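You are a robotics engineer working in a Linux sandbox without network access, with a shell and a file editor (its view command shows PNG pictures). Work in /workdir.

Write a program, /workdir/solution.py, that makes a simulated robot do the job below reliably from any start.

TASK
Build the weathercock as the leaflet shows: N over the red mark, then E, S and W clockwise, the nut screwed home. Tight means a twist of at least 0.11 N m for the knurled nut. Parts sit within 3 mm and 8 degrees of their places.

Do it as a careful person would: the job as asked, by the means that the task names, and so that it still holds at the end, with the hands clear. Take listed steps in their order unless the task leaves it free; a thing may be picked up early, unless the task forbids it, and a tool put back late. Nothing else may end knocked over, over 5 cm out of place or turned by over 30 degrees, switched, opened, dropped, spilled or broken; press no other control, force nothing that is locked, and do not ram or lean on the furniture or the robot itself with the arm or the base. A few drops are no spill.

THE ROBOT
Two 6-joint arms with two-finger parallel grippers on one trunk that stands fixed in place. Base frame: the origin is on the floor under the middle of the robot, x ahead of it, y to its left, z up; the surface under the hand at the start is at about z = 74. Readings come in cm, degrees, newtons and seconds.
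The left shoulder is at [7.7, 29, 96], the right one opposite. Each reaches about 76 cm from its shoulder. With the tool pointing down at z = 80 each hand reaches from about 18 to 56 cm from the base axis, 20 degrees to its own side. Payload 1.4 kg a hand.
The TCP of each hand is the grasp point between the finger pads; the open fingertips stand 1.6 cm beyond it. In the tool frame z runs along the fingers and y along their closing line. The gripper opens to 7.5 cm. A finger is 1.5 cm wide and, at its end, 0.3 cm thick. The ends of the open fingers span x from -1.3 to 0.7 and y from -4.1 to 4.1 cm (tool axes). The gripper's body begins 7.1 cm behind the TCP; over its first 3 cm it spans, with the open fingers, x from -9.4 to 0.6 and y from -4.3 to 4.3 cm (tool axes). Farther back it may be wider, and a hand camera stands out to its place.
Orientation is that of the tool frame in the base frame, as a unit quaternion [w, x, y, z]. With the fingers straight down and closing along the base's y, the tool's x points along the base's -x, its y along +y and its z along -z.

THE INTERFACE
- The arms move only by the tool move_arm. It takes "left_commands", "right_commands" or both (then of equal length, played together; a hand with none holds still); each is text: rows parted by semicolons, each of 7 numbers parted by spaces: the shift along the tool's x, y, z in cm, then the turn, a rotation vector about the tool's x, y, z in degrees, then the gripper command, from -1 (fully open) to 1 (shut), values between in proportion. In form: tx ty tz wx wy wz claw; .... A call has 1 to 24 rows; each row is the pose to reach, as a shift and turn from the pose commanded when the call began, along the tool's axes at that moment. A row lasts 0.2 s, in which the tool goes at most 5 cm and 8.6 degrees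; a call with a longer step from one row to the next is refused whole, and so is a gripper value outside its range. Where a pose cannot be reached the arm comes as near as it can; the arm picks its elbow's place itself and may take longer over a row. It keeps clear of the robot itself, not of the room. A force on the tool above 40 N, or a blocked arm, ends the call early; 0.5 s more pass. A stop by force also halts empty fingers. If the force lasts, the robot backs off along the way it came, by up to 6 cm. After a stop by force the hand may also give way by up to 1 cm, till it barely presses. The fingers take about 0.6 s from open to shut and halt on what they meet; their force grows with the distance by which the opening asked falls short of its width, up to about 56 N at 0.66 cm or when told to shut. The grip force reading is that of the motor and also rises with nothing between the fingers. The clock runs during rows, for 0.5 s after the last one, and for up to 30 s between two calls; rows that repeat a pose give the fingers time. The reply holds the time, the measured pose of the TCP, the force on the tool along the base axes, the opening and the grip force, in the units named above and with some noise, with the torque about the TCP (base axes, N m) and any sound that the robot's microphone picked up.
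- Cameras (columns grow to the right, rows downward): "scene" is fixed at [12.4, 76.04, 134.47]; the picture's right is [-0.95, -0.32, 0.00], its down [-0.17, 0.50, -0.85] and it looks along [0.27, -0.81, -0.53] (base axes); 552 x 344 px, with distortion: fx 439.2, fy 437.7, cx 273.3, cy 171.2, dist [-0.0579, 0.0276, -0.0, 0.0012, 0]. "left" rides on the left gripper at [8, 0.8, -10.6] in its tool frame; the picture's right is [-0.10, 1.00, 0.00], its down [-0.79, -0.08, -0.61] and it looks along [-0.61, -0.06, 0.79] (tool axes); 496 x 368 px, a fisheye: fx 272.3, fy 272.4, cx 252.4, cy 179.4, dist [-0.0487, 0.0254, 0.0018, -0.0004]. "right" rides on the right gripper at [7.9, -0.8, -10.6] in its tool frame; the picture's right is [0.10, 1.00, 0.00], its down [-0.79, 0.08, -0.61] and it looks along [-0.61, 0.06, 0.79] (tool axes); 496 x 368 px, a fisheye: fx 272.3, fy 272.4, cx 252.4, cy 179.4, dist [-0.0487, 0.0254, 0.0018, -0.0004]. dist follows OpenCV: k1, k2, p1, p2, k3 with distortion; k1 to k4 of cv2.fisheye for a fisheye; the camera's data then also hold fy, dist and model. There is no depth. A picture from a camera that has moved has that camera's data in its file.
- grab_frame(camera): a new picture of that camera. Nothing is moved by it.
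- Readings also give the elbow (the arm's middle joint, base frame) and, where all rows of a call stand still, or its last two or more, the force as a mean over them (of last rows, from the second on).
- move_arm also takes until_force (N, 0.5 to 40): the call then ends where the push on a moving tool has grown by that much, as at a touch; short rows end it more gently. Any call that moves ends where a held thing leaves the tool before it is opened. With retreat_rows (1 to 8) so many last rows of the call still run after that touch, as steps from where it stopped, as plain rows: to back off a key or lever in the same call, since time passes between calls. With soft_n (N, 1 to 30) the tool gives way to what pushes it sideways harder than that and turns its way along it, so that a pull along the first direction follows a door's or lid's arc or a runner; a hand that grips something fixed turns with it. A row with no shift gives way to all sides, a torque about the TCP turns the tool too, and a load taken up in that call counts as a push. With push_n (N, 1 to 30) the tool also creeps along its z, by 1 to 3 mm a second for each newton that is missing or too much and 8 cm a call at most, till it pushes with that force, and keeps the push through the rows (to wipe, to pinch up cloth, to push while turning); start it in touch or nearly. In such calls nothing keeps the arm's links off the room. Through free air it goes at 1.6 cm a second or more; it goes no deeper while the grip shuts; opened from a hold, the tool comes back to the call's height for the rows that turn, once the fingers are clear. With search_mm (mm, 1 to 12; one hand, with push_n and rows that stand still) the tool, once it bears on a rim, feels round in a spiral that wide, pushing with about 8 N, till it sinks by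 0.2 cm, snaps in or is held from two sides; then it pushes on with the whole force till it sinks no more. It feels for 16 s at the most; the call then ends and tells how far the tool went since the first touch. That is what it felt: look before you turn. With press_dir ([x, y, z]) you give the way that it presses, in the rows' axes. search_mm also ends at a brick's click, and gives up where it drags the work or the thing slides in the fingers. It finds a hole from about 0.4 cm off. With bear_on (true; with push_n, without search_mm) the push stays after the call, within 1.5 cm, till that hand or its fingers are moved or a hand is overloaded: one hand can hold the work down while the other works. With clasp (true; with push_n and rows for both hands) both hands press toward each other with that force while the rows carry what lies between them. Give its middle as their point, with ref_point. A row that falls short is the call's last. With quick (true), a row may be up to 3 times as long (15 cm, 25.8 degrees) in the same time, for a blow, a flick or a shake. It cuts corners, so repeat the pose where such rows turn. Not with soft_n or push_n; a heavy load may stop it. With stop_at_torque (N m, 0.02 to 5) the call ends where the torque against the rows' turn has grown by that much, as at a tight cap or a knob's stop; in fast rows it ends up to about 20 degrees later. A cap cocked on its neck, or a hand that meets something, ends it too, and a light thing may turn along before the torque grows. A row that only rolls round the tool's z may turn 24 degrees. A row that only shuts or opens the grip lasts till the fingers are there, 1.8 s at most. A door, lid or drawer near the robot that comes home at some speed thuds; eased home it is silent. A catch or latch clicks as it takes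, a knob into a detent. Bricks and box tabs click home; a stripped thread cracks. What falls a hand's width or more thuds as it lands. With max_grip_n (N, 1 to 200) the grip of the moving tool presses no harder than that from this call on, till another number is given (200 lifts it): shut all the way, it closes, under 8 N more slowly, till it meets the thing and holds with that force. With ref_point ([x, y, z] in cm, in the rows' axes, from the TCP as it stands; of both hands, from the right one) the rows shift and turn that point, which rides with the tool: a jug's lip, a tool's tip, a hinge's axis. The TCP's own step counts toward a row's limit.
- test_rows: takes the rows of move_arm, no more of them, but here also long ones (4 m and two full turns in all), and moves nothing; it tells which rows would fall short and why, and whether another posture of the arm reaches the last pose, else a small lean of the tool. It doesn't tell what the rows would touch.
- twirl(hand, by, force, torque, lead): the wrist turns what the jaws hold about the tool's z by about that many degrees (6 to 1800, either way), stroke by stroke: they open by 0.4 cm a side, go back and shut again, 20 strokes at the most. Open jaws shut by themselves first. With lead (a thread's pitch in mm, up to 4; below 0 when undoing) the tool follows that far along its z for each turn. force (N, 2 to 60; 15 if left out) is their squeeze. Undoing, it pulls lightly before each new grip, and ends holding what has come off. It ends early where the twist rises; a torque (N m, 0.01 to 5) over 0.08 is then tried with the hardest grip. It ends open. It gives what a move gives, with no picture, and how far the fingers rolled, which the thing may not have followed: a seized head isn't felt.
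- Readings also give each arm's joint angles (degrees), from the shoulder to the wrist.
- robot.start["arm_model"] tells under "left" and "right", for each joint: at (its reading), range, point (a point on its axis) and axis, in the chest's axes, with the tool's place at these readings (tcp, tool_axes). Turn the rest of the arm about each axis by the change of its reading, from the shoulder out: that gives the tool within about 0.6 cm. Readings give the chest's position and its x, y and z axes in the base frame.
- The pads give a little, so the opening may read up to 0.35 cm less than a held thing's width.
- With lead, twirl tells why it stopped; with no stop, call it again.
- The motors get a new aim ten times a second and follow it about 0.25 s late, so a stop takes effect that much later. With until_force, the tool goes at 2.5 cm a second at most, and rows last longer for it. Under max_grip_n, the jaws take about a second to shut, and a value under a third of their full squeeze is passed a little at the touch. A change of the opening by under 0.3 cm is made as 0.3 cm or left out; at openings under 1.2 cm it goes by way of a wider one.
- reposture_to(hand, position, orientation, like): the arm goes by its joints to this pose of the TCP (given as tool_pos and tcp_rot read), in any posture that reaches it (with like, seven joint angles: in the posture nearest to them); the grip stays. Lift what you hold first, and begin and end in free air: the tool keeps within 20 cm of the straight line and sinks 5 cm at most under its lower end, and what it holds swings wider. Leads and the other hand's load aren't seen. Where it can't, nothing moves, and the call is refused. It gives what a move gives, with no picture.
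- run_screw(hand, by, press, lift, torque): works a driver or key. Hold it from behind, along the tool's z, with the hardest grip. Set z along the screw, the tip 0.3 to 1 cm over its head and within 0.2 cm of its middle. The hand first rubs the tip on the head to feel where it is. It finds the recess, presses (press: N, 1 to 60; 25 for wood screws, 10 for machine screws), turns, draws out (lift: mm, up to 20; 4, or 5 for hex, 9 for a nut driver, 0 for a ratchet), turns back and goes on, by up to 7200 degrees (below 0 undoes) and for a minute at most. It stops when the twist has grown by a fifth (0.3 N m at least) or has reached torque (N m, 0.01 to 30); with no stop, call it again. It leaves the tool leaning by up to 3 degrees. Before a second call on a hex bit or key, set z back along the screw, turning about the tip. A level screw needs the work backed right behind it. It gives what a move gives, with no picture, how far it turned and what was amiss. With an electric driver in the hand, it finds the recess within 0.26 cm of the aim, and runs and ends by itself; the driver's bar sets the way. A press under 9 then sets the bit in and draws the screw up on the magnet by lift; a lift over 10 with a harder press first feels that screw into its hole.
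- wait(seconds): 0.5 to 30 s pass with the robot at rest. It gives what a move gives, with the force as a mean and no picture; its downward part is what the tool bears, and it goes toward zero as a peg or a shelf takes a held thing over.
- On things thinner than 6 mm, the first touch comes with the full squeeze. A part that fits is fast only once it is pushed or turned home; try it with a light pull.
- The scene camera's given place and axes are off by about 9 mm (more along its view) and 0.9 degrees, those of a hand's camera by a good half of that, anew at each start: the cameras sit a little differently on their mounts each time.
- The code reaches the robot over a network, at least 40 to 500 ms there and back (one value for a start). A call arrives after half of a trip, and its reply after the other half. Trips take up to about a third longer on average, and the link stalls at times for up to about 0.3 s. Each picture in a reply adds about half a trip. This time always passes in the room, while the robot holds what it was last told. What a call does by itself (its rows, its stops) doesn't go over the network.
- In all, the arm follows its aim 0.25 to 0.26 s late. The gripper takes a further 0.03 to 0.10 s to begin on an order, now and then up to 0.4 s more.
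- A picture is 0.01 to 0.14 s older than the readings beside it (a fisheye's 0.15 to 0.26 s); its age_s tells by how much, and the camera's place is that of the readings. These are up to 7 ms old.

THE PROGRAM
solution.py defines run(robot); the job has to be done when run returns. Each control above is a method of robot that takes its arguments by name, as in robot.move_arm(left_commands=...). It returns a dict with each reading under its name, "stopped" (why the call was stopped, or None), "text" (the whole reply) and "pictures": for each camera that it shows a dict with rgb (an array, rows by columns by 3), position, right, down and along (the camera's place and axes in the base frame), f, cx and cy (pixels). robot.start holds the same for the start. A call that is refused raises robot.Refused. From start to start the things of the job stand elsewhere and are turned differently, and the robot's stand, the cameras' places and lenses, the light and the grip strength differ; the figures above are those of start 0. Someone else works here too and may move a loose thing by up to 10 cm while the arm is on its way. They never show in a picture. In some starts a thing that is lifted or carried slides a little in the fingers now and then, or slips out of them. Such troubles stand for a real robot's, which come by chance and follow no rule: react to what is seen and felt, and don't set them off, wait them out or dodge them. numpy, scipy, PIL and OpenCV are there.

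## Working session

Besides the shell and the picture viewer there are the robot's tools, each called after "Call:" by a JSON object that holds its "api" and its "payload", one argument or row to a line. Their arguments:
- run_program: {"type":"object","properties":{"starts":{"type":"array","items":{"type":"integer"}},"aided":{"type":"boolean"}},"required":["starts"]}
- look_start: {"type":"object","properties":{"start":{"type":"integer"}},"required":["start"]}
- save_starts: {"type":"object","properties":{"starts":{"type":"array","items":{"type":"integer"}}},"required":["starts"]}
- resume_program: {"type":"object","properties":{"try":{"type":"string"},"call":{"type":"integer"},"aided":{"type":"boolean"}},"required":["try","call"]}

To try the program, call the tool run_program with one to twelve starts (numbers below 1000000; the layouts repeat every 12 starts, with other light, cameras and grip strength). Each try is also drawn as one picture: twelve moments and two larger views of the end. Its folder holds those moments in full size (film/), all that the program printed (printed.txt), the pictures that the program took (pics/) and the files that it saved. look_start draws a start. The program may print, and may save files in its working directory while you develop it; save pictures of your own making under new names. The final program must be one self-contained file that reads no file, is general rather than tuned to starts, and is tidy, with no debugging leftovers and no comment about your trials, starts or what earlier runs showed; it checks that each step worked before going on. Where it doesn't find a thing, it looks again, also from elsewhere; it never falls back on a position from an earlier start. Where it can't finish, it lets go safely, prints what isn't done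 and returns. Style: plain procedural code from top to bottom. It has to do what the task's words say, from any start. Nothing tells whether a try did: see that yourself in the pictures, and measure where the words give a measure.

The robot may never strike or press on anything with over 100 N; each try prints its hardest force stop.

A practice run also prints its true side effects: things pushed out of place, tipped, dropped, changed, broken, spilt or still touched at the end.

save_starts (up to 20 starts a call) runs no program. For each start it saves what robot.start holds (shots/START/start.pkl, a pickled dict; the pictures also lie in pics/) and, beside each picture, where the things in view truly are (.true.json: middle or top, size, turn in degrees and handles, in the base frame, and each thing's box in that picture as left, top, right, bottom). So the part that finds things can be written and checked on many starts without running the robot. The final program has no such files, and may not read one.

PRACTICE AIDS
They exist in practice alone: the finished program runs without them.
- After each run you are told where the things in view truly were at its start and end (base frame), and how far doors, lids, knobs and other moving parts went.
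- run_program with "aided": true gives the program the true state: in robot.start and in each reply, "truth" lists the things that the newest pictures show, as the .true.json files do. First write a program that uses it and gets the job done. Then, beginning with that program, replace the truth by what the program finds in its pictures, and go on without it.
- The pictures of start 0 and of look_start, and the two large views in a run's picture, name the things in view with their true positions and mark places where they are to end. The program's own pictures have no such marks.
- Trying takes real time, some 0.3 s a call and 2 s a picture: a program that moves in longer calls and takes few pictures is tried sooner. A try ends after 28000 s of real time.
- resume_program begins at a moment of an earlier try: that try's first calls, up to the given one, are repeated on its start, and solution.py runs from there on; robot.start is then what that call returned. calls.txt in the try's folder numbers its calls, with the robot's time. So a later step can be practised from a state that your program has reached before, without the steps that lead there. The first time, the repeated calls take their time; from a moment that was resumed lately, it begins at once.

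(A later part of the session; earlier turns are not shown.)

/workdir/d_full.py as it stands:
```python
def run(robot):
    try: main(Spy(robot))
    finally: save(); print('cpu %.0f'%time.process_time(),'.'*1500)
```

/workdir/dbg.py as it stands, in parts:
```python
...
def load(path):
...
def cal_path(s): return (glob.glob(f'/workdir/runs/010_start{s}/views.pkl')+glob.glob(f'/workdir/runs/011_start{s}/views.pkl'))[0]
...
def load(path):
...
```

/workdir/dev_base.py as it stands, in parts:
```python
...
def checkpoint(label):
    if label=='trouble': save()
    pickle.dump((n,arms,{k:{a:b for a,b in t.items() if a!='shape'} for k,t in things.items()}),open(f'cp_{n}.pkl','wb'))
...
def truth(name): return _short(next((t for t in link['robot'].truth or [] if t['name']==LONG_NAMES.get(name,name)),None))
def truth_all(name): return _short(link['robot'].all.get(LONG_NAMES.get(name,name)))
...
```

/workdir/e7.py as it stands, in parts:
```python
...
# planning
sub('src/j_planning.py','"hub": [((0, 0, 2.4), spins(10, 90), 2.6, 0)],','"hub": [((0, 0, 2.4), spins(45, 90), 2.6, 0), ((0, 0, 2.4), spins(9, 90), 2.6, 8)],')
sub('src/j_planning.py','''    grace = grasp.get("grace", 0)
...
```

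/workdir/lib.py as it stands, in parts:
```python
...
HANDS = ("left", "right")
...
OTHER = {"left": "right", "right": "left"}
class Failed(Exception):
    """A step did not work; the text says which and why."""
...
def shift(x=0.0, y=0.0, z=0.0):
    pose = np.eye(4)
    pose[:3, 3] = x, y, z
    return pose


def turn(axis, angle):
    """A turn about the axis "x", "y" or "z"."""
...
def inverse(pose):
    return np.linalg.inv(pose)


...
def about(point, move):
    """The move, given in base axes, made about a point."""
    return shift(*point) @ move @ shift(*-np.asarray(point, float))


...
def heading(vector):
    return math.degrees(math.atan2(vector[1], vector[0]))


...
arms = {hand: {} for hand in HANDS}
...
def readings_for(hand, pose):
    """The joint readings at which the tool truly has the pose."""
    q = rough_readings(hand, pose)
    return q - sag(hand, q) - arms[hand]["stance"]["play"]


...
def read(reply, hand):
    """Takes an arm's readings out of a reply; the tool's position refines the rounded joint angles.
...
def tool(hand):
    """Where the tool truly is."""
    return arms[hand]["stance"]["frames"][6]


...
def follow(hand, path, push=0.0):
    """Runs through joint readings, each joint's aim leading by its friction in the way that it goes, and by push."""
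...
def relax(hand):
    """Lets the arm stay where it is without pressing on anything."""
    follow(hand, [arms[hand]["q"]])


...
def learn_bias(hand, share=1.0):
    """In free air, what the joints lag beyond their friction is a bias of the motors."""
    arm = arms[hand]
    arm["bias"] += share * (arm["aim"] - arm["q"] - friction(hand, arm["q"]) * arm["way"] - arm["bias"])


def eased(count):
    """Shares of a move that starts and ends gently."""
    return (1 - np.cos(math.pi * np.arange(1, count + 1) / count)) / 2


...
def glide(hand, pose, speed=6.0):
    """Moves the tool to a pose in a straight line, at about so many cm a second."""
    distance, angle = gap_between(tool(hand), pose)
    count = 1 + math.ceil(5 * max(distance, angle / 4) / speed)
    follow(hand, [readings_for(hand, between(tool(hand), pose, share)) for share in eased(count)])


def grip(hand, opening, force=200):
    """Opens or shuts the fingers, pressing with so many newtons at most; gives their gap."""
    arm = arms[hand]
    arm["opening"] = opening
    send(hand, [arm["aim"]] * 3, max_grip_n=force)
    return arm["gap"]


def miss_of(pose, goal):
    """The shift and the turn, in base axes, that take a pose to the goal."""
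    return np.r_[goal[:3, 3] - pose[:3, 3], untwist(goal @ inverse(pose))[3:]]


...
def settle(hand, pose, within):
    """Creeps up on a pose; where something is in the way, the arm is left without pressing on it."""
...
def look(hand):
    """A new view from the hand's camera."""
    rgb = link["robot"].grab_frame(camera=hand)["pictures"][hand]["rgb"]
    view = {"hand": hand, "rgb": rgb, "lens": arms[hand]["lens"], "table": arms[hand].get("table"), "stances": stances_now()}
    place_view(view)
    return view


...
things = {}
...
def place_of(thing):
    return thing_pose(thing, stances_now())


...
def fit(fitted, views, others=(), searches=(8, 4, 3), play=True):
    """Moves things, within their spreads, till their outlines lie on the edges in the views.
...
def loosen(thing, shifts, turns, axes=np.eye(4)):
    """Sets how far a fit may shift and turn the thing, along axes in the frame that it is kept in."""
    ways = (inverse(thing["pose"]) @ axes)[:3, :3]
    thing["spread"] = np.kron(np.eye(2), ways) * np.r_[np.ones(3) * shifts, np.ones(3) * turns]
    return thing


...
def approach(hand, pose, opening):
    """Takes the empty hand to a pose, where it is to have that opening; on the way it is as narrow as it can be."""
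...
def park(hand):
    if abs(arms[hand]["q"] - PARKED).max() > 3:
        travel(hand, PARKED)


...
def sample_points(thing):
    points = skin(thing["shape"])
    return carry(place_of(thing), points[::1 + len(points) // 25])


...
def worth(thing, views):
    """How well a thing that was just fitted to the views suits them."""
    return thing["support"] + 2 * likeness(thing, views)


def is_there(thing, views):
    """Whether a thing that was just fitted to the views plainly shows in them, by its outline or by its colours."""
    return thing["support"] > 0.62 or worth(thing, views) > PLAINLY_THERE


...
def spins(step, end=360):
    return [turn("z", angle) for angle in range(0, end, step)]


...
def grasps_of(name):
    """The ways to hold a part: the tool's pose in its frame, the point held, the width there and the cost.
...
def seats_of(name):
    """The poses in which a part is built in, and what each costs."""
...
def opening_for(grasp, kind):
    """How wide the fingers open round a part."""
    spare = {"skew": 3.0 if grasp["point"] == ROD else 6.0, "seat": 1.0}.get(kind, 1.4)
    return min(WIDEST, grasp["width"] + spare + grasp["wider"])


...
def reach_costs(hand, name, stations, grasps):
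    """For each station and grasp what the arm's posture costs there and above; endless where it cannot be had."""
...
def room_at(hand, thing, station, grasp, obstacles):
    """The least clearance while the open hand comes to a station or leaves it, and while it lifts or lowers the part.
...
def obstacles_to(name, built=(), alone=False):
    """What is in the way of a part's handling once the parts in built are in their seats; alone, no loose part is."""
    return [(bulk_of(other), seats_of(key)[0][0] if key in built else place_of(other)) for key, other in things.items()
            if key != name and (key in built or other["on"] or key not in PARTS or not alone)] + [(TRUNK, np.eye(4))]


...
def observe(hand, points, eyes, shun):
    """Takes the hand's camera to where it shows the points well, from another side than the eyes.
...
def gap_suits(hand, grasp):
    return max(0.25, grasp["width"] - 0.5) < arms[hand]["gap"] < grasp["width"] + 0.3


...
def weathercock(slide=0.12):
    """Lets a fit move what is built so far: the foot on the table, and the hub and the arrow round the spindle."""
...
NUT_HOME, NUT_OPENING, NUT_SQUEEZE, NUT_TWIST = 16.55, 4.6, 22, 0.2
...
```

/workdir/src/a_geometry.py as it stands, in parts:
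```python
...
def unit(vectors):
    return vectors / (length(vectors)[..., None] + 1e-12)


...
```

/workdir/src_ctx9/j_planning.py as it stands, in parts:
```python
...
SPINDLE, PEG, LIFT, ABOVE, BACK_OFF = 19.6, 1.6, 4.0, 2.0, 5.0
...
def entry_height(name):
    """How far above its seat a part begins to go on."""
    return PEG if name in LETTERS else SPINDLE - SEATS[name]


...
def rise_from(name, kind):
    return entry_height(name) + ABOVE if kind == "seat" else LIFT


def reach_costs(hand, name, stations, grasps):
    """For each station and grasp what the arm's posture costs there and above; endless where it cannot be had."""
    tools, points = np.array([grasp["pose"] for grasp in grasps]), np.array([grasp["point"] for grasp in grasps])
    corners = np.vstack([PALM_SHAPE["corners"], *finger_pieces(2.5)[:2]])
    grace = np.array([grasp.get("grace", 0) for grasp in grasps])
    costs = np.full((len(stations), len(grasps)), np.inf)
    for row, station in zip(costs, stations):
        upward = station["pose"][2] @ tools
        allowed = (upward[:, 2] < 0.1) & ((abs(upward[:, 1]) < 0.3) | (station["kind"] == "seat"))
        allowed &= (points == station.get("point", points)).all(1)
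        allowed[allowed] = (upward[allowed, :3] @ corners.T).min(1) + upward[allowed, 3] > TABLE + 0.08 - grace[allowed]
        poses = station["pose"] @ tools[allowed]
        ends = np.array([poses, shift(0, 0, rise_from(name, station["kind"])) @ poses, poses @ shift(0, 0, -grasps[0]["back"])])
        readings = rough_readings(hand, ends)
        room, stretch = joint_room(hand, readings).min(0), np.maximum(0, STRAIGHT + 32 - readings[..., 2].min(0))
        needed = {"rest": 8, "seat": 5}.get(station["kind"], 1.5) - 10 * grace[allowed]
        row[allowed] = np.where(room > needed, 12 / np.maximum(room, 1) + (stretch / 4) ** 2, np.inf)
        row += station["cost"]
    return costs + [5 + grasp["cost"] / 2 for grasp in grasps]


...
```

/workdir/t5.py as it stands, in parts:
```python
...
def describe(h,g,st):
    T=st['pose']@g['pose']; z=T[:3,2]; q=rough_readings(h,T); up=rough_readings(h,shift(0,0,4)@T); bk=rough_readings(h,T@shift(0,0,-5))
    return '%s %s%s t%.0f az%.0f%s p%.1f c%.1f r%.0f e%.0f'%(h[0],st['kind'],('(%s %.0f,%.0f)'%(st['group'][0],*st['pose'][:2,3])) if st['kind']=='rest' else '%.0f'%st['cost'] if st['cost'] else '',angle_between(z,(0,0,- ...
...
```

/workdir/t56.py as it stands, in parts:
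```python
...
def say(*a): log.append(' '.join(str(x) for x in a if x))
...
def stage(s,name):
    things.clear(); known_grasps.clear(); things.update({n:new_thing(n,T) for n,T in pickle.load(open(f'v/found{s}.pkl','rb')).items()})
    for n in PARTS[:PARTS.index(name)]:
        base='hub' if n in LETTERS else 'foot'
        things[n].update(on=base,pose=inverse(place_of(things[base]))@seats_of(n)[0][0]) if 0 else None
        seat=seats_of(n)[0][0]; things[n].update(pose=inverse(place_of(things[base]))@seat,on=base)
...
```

View /workdir/v/a.png

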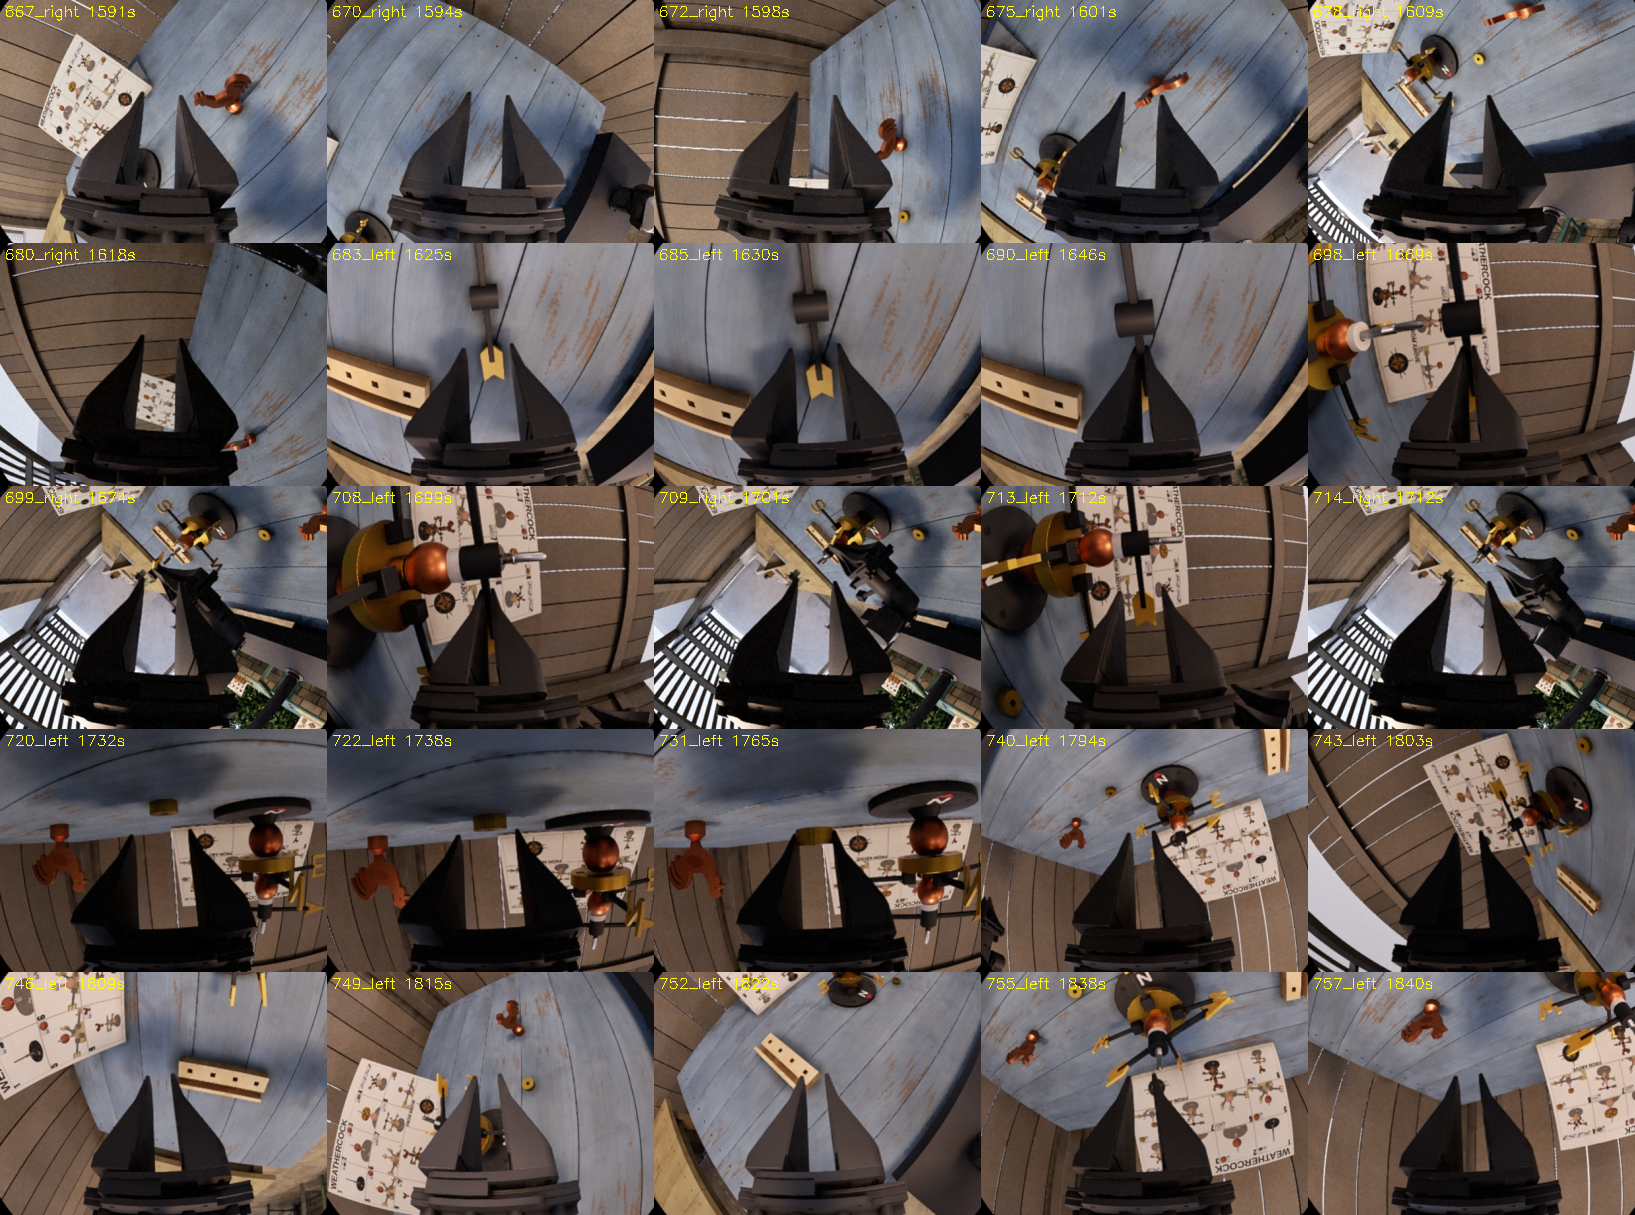

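```bash
cd /workdir && for n in 683_left 698_left 708_left 713_left; do python -c "
import json;d=json.load(open('runs/035_start1002/pics/$n.json'));print('$n',d['position'],'along',d['along'],'right',d['right'])"; done; python - <<'EOF'
import cv2,numpy as np
ims=[cv2.imread(f'/workdir/runs/035_start1002/pics/{n}.png') for n in('713_left','714_right','755_left','611_left')]
ims=[cv2.resize(i,None,fx=1.6,fy=1.6,interpolation=cv2.INTER_CUBIC) for i in ims]
cv2.imwrite('/workdir/v/a.png',np.vstack([np.hstack(ims[:2]),np.hstack(ims[2:])]))
EOF
ls v | grep -i leaf; ls *.png 2>/dev/null | head
```

```text
683_left [37.63, 23.04, 92.51] along [-0.1001, 0.5142, -0.8518] right [-0.957, -0.284, -0.0589]
698_left [40.17, 11.94, 97.47] along [0.9417, -0.3365, -0.0112] right [-0.0001, -0.0336, 0.9994]
708_left [40.03, 11.96, 90.18] along [0.9404, -0.34, 0.0062] right [-0.0174, -0.03, 0.9994]
713_left [35.29, 10.57, 90.14] along [0.9407, -0.3386, 0.0221] right [-0.0265, -0.0082, 0.9996]
leaf.png
```

View /workdir/v/a.png

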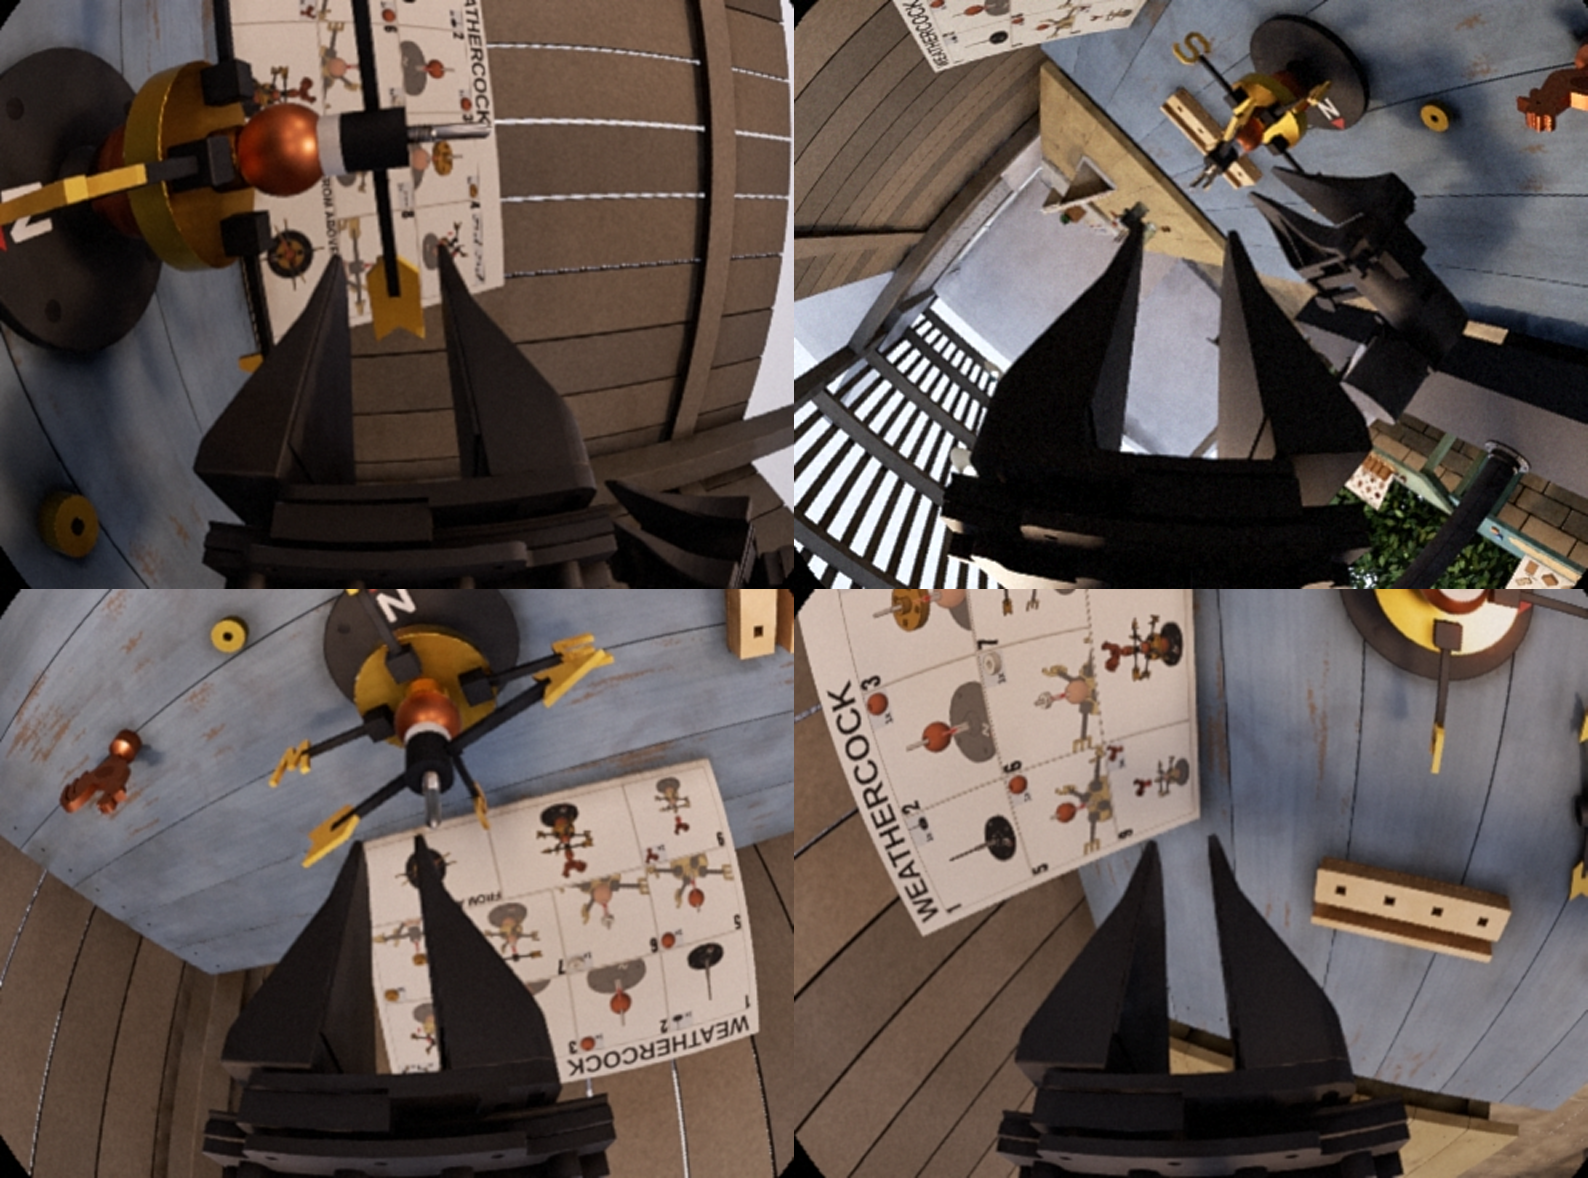

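View /workdir/v/leaf.png

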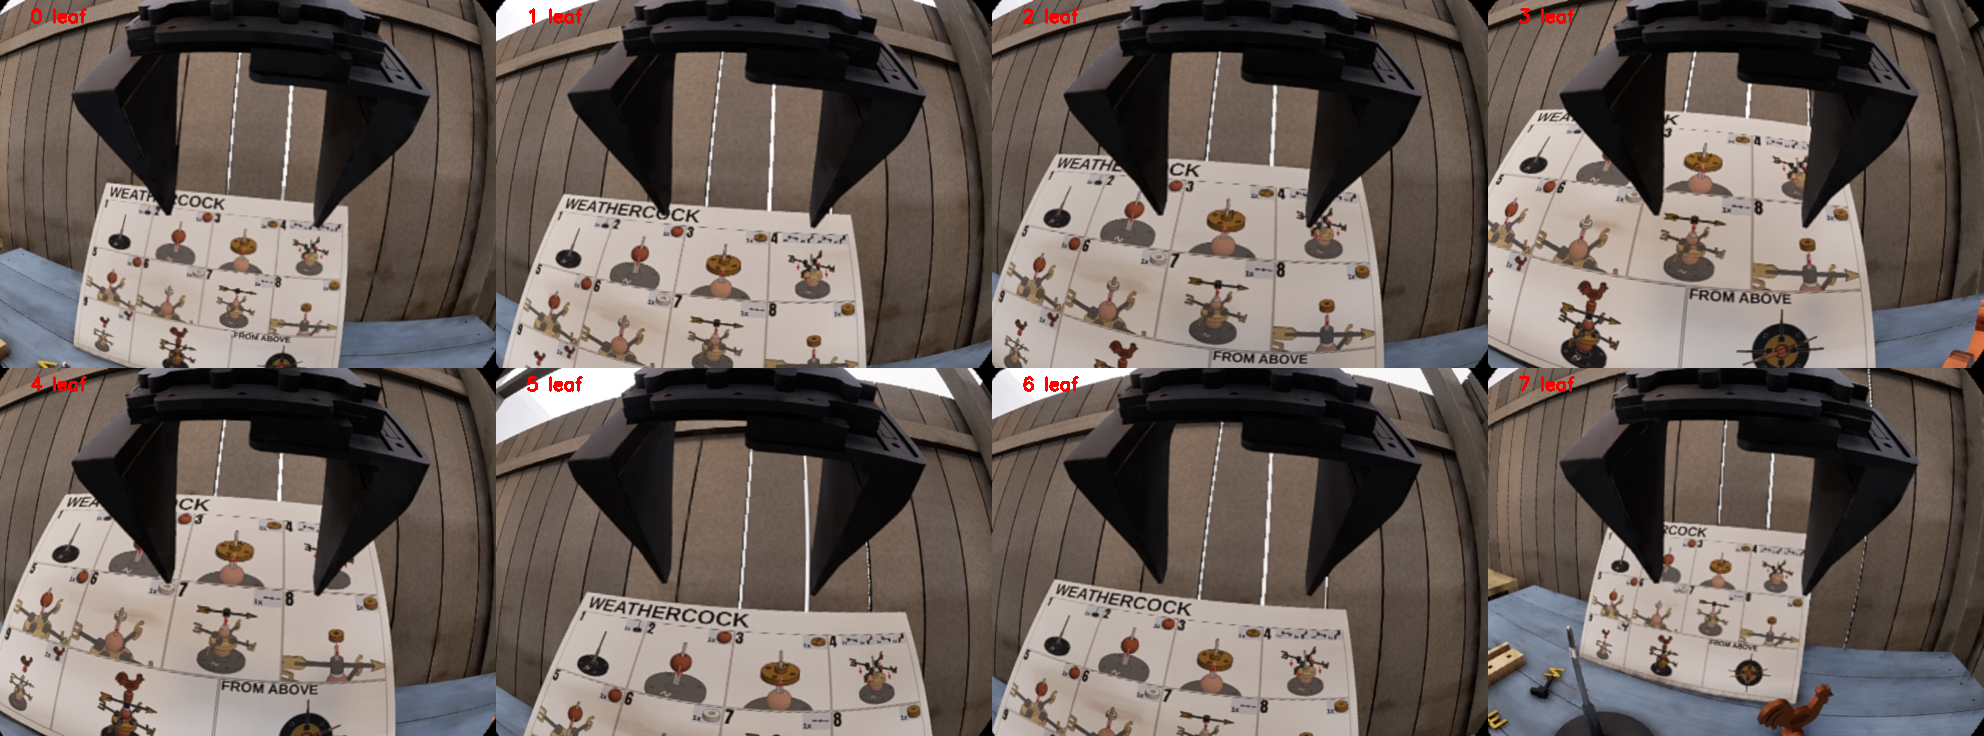

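```bash
cd /workdir && ls runs | head -20; ls runs/001_start0/pics | wc -l; cat src/m_nut.py | head -20; cat d_res.py; cat t26.py; cat t56.py
```

```text
002_start1
003_start0
004_start0
005_start0
005_start12
006_start0
007_start0
008_start0
009_start0
010_start0
010_start1
010_start5
011_start10
011_start11
011_start2
011_start3
011_start4
011_start6
011_start7
011_start8
0
# ---------------------------------------------------------------- screwing the nut home

NUT_HOME, NUT_OPENING, NUT_SQUEEZE, NUT_TWIST = 16.55, 4.6, 22, 0.2


def nut_tool(azimuth):
    """The tool's pose with its pads on the nut. It leans, because it cannot reach over the spindle upright."""
    return tool_pose(carry(place_of(things["nut"]), (0, 0, 0.65)), azimuth, 55) @ shift(-0.05, 0, -0.7)


def widest_stroke(hand):
    """The azimuths, clockwise, of the widest arc that the hand can make round the nut."""
    obstacles = [(thing["shape"], place_of(thing)) for thing in things.values()]

    def is_free(azimuth):
        q = rough_readings(hand, nut_tool(azimuth))
        return joint_room(hand, q) > 14 and clearance(hand, q, obstacles, NUT_OPENING) > 0.4

    return max([list(run) for free, run in itertools.groupby(range(150, -151, -10), is_free) if free] + [[]], key=len)

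def run(robot):
    resume(robot, '032_start40/cp_1153')
    try:
        for troubles in range(4):
            if attempt(lambda: troubles and take_stock(True), build):
                break
            if not (attempt(free_hands) or attempt(free_hands)):
                break
        for hand in HANDS:
            attempt(lambda: park(hand))
        print(to_do())
    finally: save(); print('.'*1500)
from dbg import *
def restore(path):
    n,A,T=pickle.load(open('runs/'+path+'.pkl','rb'))
    for h in HANDS: arms[h].update(A[h])
    things.clear(); things.update({k:{'on':None,**t,'shape':SHAPES[k]} for k,t in T.items()})
if __name__=='__main__':
  restore('028_start10/cp_898')
  L=pickle.load(open('runs/028_start10/log.pkl','rb'))
  for e in L:
    if e['n'] in (902,903):
        base=chain('left',e['aims']['left'])[6]
        for row in e['kw']['left_commands'].split(';'):
            r=np.array(row.split(),float); q=joints_of('left',base@twist(r[:6]))-arms['left']['bias']
            c=things['cockerel']; T=true_chain('left',q)[6]
            print(e['n'],q.round(0),T[:3,3],'%.2f'%clearance('left',q,[(c['shape'],c['pose'])],2.4,floor=False),end=' | ' if 0 else '\n')
  print(c['pose'][:3,3],arms['left']['bias'], arms['left']['flex'])
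# random fallen parts: can they be brought home?
from dbg import *
import lib,sys,time
from t5 import describe
lib.describe=describe; lib.checkpoint=lambda *a:None
log=[]
def say(*a): log.append(' '.join(str(x) for x in a if x))
lib.say=say
def pick_up(thing,hand,grasp,station):
    thing.update(hand=hand,grasp=grasp,pose=inverse(grasp['pose']),regrasp=False,taken=station['pose']@grasp['pose']); mark_tried(thing['name'],grasp); count[0]+=1
def put_down(thing,hand,grasp,station): thing.update(hand=None,pose=station['pose'])
def insert(thing,hand,grasp,station):
    base='hub' if thing['name'] in LETTERS else 'foot'
    thing.update(hand=None,on=base,pose=inverse(place_of(things[base]))@station['pose']); count[1]=station['cost']
lib.pick_up,lib.put_down,lib.insert=pick_up,put_down,insert
count=[0,0]; import os; NEAR=os.environ.get("NEAR")
def stage(s,name):
    things.clear(); known_grasps.clear(); things.update({n:new_thing(n,T) for n,T in pickle.load(open(f'v/found{s}.pkl','rb')).items()})
    for n in PARTS[:PARTS.index(name)]:
        base='hub' if n in LETTERS else 'foot'
        things[n].update(on=base,pose=inverse(place_of(things[base]))@seats_of(n)[0][0]) if 0 else None
        seat=seats_of(n)[0][0]; things[n].update(pose=inverse(place_of(things[base]))@seat,on=base)
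if __name__=='__main__':
  name,unders,N,seed=sys.argv[1],sys.argv[2].split(','),int(sys.argv[3]),int(sys.argv[4])
  rng=np.random.default_rng(seed); bad=0
  only=eval(sys.argv[5]) if len(sys.argv)>5 else None
  for k in range(N):
    s=k%12
    if k<12 or 1: V=load_arms=pickle.load(open(cal_path(s),'rb'))[1]; [arms[h].update(V[h]) for h in HANDS]
    stage(s,name)
    while True:
        u=rng.choice(unders); xy=(rng.uniform(24,62),rng.uniform(-36,36)) if not NEAR else things["foot"]["pose"][:2,3]+rng.uniform(9,17)*turn("z",rng.uniform(60,300))[:2,0]; yaw=rng.uniform(0,360)
        pose=shift(*xy)@turn('z',yaw)@rest_pose(name,u)
        if separation([(SHAPES[name],pose)],[(t['shape'],place_of(t)) for n,t in things.items() if n!=name])>0.05: break
    if only and k not in only: continue
    things[name]=new_thing(name,pose); log.clear(); count[:]=0,0; t0=time.time()
    d=length(np.array(xy)-things['foot']['pose'][:2,3])
    try: lib.bring(name); res='ok picks %d seatcost %d'%tuple(count)
    except Failed as e: res='FAILED '+str(e); bad+=1
    print(k,'L%d'%s,u,'(%.0f,%.0f) y%.0f d%.0f'%(*xy,yaw,d),res,'%.0fs'%(time.time()-t0),flush=True)
    if only: print('\n'.join(log))
  print('bad',bad)ls: cannot access 'runs/001_start0/pics': No such file or directory
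```

```bash
cd /workdir && rm -rf src_v1 && cp -r src src_v1
cat > src/m_point.py <<'EOF'
# ---------------------------------------------------------------- pointing the cockerel and the arrow

VANES = ("cockerel", "arrow")


def off_bearing(thing, pose):
    """How far a part has to turn on the spindle to point as it does in that pose."""
    return heading((inverse(place_of(thing)) @ pose)[:3, 0])


def find_bearings():
    """Looks from two sides which way the cockerel and the arrow point."""
    views, points = [], np.vstack([sample_points(things[name]) for name in VANES])
    for hand in HANDS:
        park(OTHER[hand])
        observe(hand, points, [view["camera"][:3, 3] for view in views], [])
        views.append(look(hand))
    for name in VANES:
        others, trials = [other for other in things.values() if other["name"] != name], []
        for k, spin in enumerate(spins(20)):
            guess = loosen({**things[name], "pose": things[name]["pose"] @ spin}, 0.15, (0.5, 0.5, 8))
            fit([guess], views, others, (12, 6, 3), play=False)
            trials.append((worth(guess, views) - 0.1 * (k > 0), guess))
        best = max(trials, key=lambda trial: trial[0])[1]
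        say("bearing", name, "%.1f" % off_bearing(things[name], place_of(best)), "yaw %.1f" % heading(place_of(best)[:3, 0]), "s%.2f" % best["support"], np.array([trial[0] for trial in trials]), truth_all(name))  # DBG
        if not is_there(best, views):
            raise Failed("the %s is not seen on the spindle" % name)
        things[name]["pose"] = things[name]["pose"] @ turn("z", off_bearing(things[name], place_of(best)))


def best_stroke(thing, angle):
    """The hand and the grasp that best turn a part on the spindle toward an angle, and how far they get."""
    name, angles = thing["name"], np.linspace(0, angle, 2 + int(abs(angle) / 10))
    stations = [{"kind": "seat", "pose": place_of(thing) @ turn("z", step), "cost": 0} for step in angles]
    grasps, obstacles = grasps_of(name), obstacles_to(name)
    costs = np.array([reach_costs(hand, name, stations, grasps) for hand in HANDS])
    costs = np.maximum.accumulate(costs, 1) - abs(angles)[:, None] / 5

    @functools.cache
    def has_room(side, at, held):
        return room_at(HANDS[side], thing, stations[at], grasps[held], obstacles) > 0.3

    for side, last, held in np.argwhere(costs < np.inf)[np.argsort(costs[costs < np.inf])]:
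        if last and all(has_room(side, at, held) for at in range(last + 1)):
            return HANDS[side], grasps[held], angles[last]
    raise Failed("no hand can turn the %s" % name)


def turn_vane(thing, hand, grasp, angle):
    """One stroke: takes hold of a part on the spindle lightly, swings it round and lets go."""
    opening = opening_for(grasp, "seat")
    park(OTHER[hand])
    approach(hand, place_of(thing) @ grasp["pose"] @ shift(0, 0, -grasp["back"]), opening)
    for ahead in (2.0, 0.0):
        learn_bias(hand, 0.5)
        thing["pivot"] = np.zeros(3)
        parts = [part for part in weathercock() if part is not thing]
        fit([loosen(thing, 0.02, (0, 0, 3))] + parts, [look(hand)], things.values())
        say("vane", ahead, "yaw %.1f" % heading(place_of(thing)[:3, 0]), "s%.2f" % thing["support"], truth(thing["name"]))  # DBG
        glide(hand, place_of(thing) @ grasp["pose"] @ shift(0, 0, -ahead), 3.0)
    settle(hand, place_of(thing) @ grasp["pose"], 0.12)
    grip(hand, 0.0, NUT_SQUEEZE)
    if not gap_suits(hand, grasp):
        raise Failed("the fingers missed the %s" % thing["name"])
    start, axis = tool(hand), place_of(thing)[:3, 3]
    follow(hand, [readings_for(hand, about(axis, turn("z", angle * share)) @ start)
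                  for share in eased(4 + math.ceil(abs(angle) / 3))])
    say("swung", angle, miss_of(about(axis, turn("z", angle)) @ start, tool(hand)), "gap", arms[hand]["gap"], truth(thing["name"]))  # DBG
    thing["pose"] = thing["pose"] @ turn("z", heading((tool(hand) @ inverse(start))[:3, 0]))
    relax(hand)
    grip(hand, opening)
    glide(hand, tool(hand) @ shift(0, 0, -grasp["back"]), 4.0)


def point_vanes():
    """Turns the cockerel and the arrow on the spindle till they are seen to point as in the leaflet."""
    for _ in range(10):
        find_bearings()
        misses = [(things[name], off_bearing(things[name], seats_of(name)[0][0])) for name in VANES]
        misses = [(thing, angle) for thing, angle in misses if abs(angle) > 5]
        if not misses:
            things["cockerel"]["pointed"] = True
            return
        thing, angle = misses[0]
        turn_vane(thing, *best_stroke(thing, angle))
        checkpoint("turned")  # DBG
    raise Failed("the %s does not turn" % thing["name"])


EOF
tail -c 200 src/m_nut.py | cat -A | tail -4; head -3 src/n_main.py; ./build.sh d_full.py
cat > t61.py <<'EOF'
# can the vanes be turned to their bearing from any other?
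from dbg import *
import lib,sys,time
from t5 import describe
from t56 import stage
name,seed=sys.argv[1],int(sys.argv[2]); rng=np.random.default_rng(seed)
for s in eval(sys.argv[3]):
    V=pickle.load(open(cal_path(s),'rb'))[1]; [arms[h].update(V[h]) for h in HANDS]
    stage(s,'cockerel'); things['cockerel'].update(pose=inverse(place_of(things['foot']))@seats_of('cockerel')[0][0],on='foot')
    things['nut']['pose']=shift(0,0,-.75)@things['nut']['pose']
    t=things[name]; seat=t['pose']
    for a0 in (180,rng.uniform(-150,-30),rng.uniform(30,150),rng.choice([-7,7])):
        t['pose']=seat@turn('z',a0); out=[]; t0=time.time()
        try:
            while abs(a:=off_bearing(t,seats_of(name)[0][0]))>5:
                h,g,d=best_stroke(t,a); out.append('%s %.0f'%(describe(h,g,{'kind':'seat','cost':0,'pose':place_of(t)}),d)); t['pose']=t['pose']@turn('z',d)
        except Failed as e: out.append('FAILED at %.0f'%a)
        print('L%d'%s,'%.0f'%a0,' | '.join(out),'%.0fs'%(time.time()-t0),flush=True)
EOF
nproc; (timeout 550 python t61.py cockerel 0 "[0,5,7,10]" > v/c.txt 2>&1 & timeout 550 python t61.py arrow 0 "[0,5,7,10]" > v/r.txt 2>&1; wait); cat v/c.txt; echo; cat v/r.txt
```

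```text
    things["nut"]["tight"] = True$
    print("The nut is home; it held a twist of %.2f N m." % held)$
$
$
# ---------------------------------------------------------------- the job

def is_over_seat(thing, height):
2
Traceback (most recent call last):
  File "/workdir/t61.py", line 16, in <module>
    h,g,d=best_stroke(t,a); out.append('%s %.0f'%(describe(h,g,{'kind':'seat','cost':0,'pose':place_of(t)}),d)); t['pose']=t['pose']@turn('z',d)
                                                  ~~~~~~~~^^^^^^^^^^^^^^^^^^^^^^^^^^^^^^^^^^^^^^^^^^^^^^^^^
  File "/workdir/t5.py", line 5, in describe
    return '%s %s%s t%.0f az%.0f%s p%.1f c%.1f r%.0f e%.0f'%(h[0],st['kind'],('(%s %.0f,%.0f)'%(st['group'][0],*st['pose'][:2,3])) if st['kind']=='rest' else '%.0f'%st['cost'] if st['cost'] else '',angle_between(z,(0,0,-1)),heading(z),'^' if T[2,0]>.1 else '',g['point'][0] or g['point'][2],g['cost'],joint_room(h,q),min(q[2],up[2],bk[2])-STRAIGHT)
                                                                                                                                                                                                      ^^^^^^^^^^^^^
NameError: name 'angle_between' is not defined. Did you mean: 'gap_between'?

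L0 180 FAILED at -180 7s
L0 -74 FAILED at 74 5s
L0 62 FAILED at -62 4s
L0 -7 FAILED at 7 3s
L5 180 FAILED at -180 6s
Traceback (most recent call last):
  File "/workdir/t61.py", line 16, in <module>
    h,g,d=best_stroke(t,a); out.append('%s %.0f'%(describe(h,g,{'kind':'seat','cost':0,'pose':place_of(t)}),d)); t['pose']=t['pose']@turn('z',d)
                                                  ~~~~~~~~^^^^^^^^^^^^^^^^^^^^^^^^^^^^^^^^^^^^^^^^^^^^^^^^^
  File "/workdir/t5.py", line 5, in describe
    return '%s %s%s t%.0f az%.0f%s p%.1f c%.1f r%.0f e%.0f'%(h[0],st['kind'],('(%s %.0f,%.0f)'%(st['group'][0],*st['pose'][:2,3])) if st['kind']=='rest' else '%.0f'%st['cost'] if st['cost'] else '',angle_between(z,(0,0,-1)),heading(z),'^' if T[2,0]>.1 else '',g['point'][0] or g['point'][2],g['cost'],joint_room(h,q),min(q[2],up[2],bk[2])-STRAIGHT)
                                                                                                                                                                                                      ^^^^^^^^^^^^^
NameError: name 'angle_between' is not defined. Did you mean: 'gap_between'?
```

```bash
cd /workdir && cat dbg.py | head -20; cat ed.py; python - <<'EOF'
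from ed import *
import re
def rep(p,a,b):
    s=open(p).read(); assert s.count(a)==1,(a,s.count(a)); open(p,'w').write(s.replace(a,b))
rep('src/j_planning.py','    return entry_height(name) + ABOVE if kind == "seat" else LIFT','    return {"seat": entry_height(name) + ABOVE, "turn": 0}.get(kind, LIFT)')
rep('src/j_planning.py','(station["kind"] == "seat"))\n        allowed &=','(station["kind"] in ("seat", "turn")))\n        allowed &=')
rep('src/j_planning.py','{"rest": 8, "seat": 5}','{"rest": 8, "turn": 8, "seat": 5}')
rep('src/m_point.py','{"kind": "seat", "pose"','{"kind": "turn", "pose"')
rep('src/m_point.py','opening_for(grasp, "seat")','opening_for(grasp, "turn")')
EOF
cat >> dbg.py <<'EOF'
def wrap(angle, period=360.0): return (angle + period / 2) % period - period / 2
def angle_between(a, b): return math.degrees(math.acos(np.clip(unit(np.asarray(a, float)) @ unit(np.asarray(b, float)), -1, 1)))
EOF
./build.sh d_full.py; (timeout 550 python t61.py cockerel 0 "[0,5,7,10]" > v/c.txt 2>&1 & timeout 550 python t61.py arrow 0 "[0,5,7,10]" > v/r.txt 2>&1; wait); cat v/c.txt; echo; cat v/r.txt
```

```text
from lib import *
import pickle
from sheet import sheet
np.set_printoptions(precision=2,suppress=True,linewidth=200)
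def upgrade(V):
    for v in V:
        if 'stances' not in v:
            v['stances']={h:dict(q=v['state'][h][0],gap=v['state'][h][1],play=v['play'] if h==v['hand'] else np.zeros(6)) for h in HANDS}
        place_view(v)
    return V
def load(path):
    V,A=pickle.load(open(path,'rb'))
    for h in HANDS: arms[h].update(A[h])
    if 'rgb' not in V[0]:
        import glob,os
        fs=sorted((f for f in glob.glob(os.path.dirname(path)+'/pics/*.png') if not os.path.basename(f).startswith('000')),key=lambda f:int(os.path.basename(f).split('_')[0]))
        assert len(fs)>=len(V),(len(fs),len(V))
        for v,f in zip(V,fs[-len(V):] if 'cp' in os.environ else fs):
            assert v['hand'] in f; v['rgb']=np.ascontiguousarray(cv2.imread(f)[...,::-1])
    return upgrade(V)
def sub(path, old, new):
    s=open(path).read(); assert s.count(old)==1, (path, s.count(old), old[:70]); open(path,'w').write(s.replace(old,new))
def between(path, a, b, new):
    s=open(path).read(); i=s.index(a); j=s.index(b,i) if b else len(s); open(path,'w').write(s[:i]+new+s[j:])
L0 180 l seat t72 az18 p1.1 c1.8 r18 e52 -114 | l seat t68 az-6 p5.2 c0.0 r35 e68 -66 14s
L0 -74 l seat t72 az-56 p1.1 c1.8 r43 e86 74 0s
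L0 62 l seat t68 az-10 p5.2 c0.0 r36 e71 -62 0s
L0 -7 l seat t64 az-79 p5.2 c0.0 r27 e50 7 0s
L5 180 l seat t68 az18 p1.1 c4.0 r40 e86 -95 | l seat t64 az13 p5.2 c0.0 r40 e77 -85 8s
L5 -148 l seat t64 az-40 p5.2 c0.0 r41 e79 79 | l seat t80 az-52 p1.1 c1.0 r33 e95 69 0s
L5 128 r seat t88 az55 p5.2 c0.0 r30 e61 -59 | l seat t64 az-4 p5.2 c0.0 r43 e84 -69 0s
L5 -7 l seat t80 az11 p1.1 c1.0 r44 e100 7 0s
L7 180 l seat t72 az19 p1.1 c1.8 r23 e66 -104 | l seat t60 az5 p5.2 c0.0 r31 e58 -76 8s
L7 -40 r seat t84 az8 p1.1 c1.8 r38 e98 40 0s
L7 103 r seat t68 az32 p5.2 c0.0 r42 e83 -56 | l seat t60 az-25 p5.2 c0.0 r37 e72 -47 0s
L7 7 l seat t60 az-64 p5.2 c0.0 r32 e61 -7 0s
L10 180 l seat t68 az21 p1.1 c4.0 r23 e63 -114 | l seat t60 az-3 p5.2 c0.0 r36 e68 -66 9s
L10 -85 l seat t72 az-64 p1.1 c1.8 r38 e88 85 0s
L10 142 r seat t64 az73 p5.2 c0.0 r31 e59 -95 | l seat t60 az-21 p5.2 c0.0 r39 e76 -47 0s
L10 7 l seat t60 az-62 p5.2 c0.0 r35 e67 -7 0s

L0 180 r seat t76 az78 p2.1 c9.0 r15 e87 -85 | r seat t80 az52 p2.1 c9.0 r32 e109 -66 | r seat t72 az46 p2.1 c9.0 r47 e105 -28 11s
L0 -74 r seat t76 az4 p2.1 c9.0 r41 e106 74 3s
L0 62 r seat t80 az50 p2.1 c9.0 r31 e110 -62 3s
L0 -7 r seat t28 az86^ p1.2 c3.3 r9 e44 7 1s
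L5 180 r seat t80 az78 p2.1 c9.0 r22 e46 -76 | r seat t88 az92 p2.1 c9.0 r13 e30 -95 | r seat t80 az87 p2.1 c6.8 r14 e28 -9 8s
L5 -148 r seat t80 az20 p2.1 c6.8 r29 e59 69 | r seat t80 az-1 p2.1 c6.8 r18 e36 79 2s
L5 128 r seat t80 az85 p2.1 c9.0 r16 e33 -88 | r seat t84 az57 p2.1 c9.0 r32 e67 -39 4s
L5 -7 r seat t72 az41 p2.1 c6.8 r28 e57 7 1s
L7 180 r seat t76 az79 p2.1 c9.0 r21 e77 -85 | r seat t80 az84 p2.1 c9.0 r14 e76 -95 7s
L7 -40 r seat t72 az8 p2.1 c6.8 r45 e91 40 1s
L7 103 r seat t80 az62 p2.1 c9.0 r39 e95 -75 | r seat t72 az47 p2.1 c9.0 r47 e95 -28 5s
L7 7 l seat t90 az6 p3.0 c8.0 r27 e71 -7 2s
L10 180 r seat t76 az81 p2.1 c9.0 r23 e77 -85 | r seat t80 az86 p2.1 c9.0 r16 e75 -95 7s
L10 -85 r seat t80 az-4 p2.1 c6.8 r29 e89 85 2s
L10 142 r seat t80 az73 p2.1 c9.0 r29 e88 -85 | r seat t76 az78 p2.1 c9.0 r26 e80 -57 4s
L10 7 l seat t90 az8 p3.0 c8.0 r24 e74 -7 2s
```

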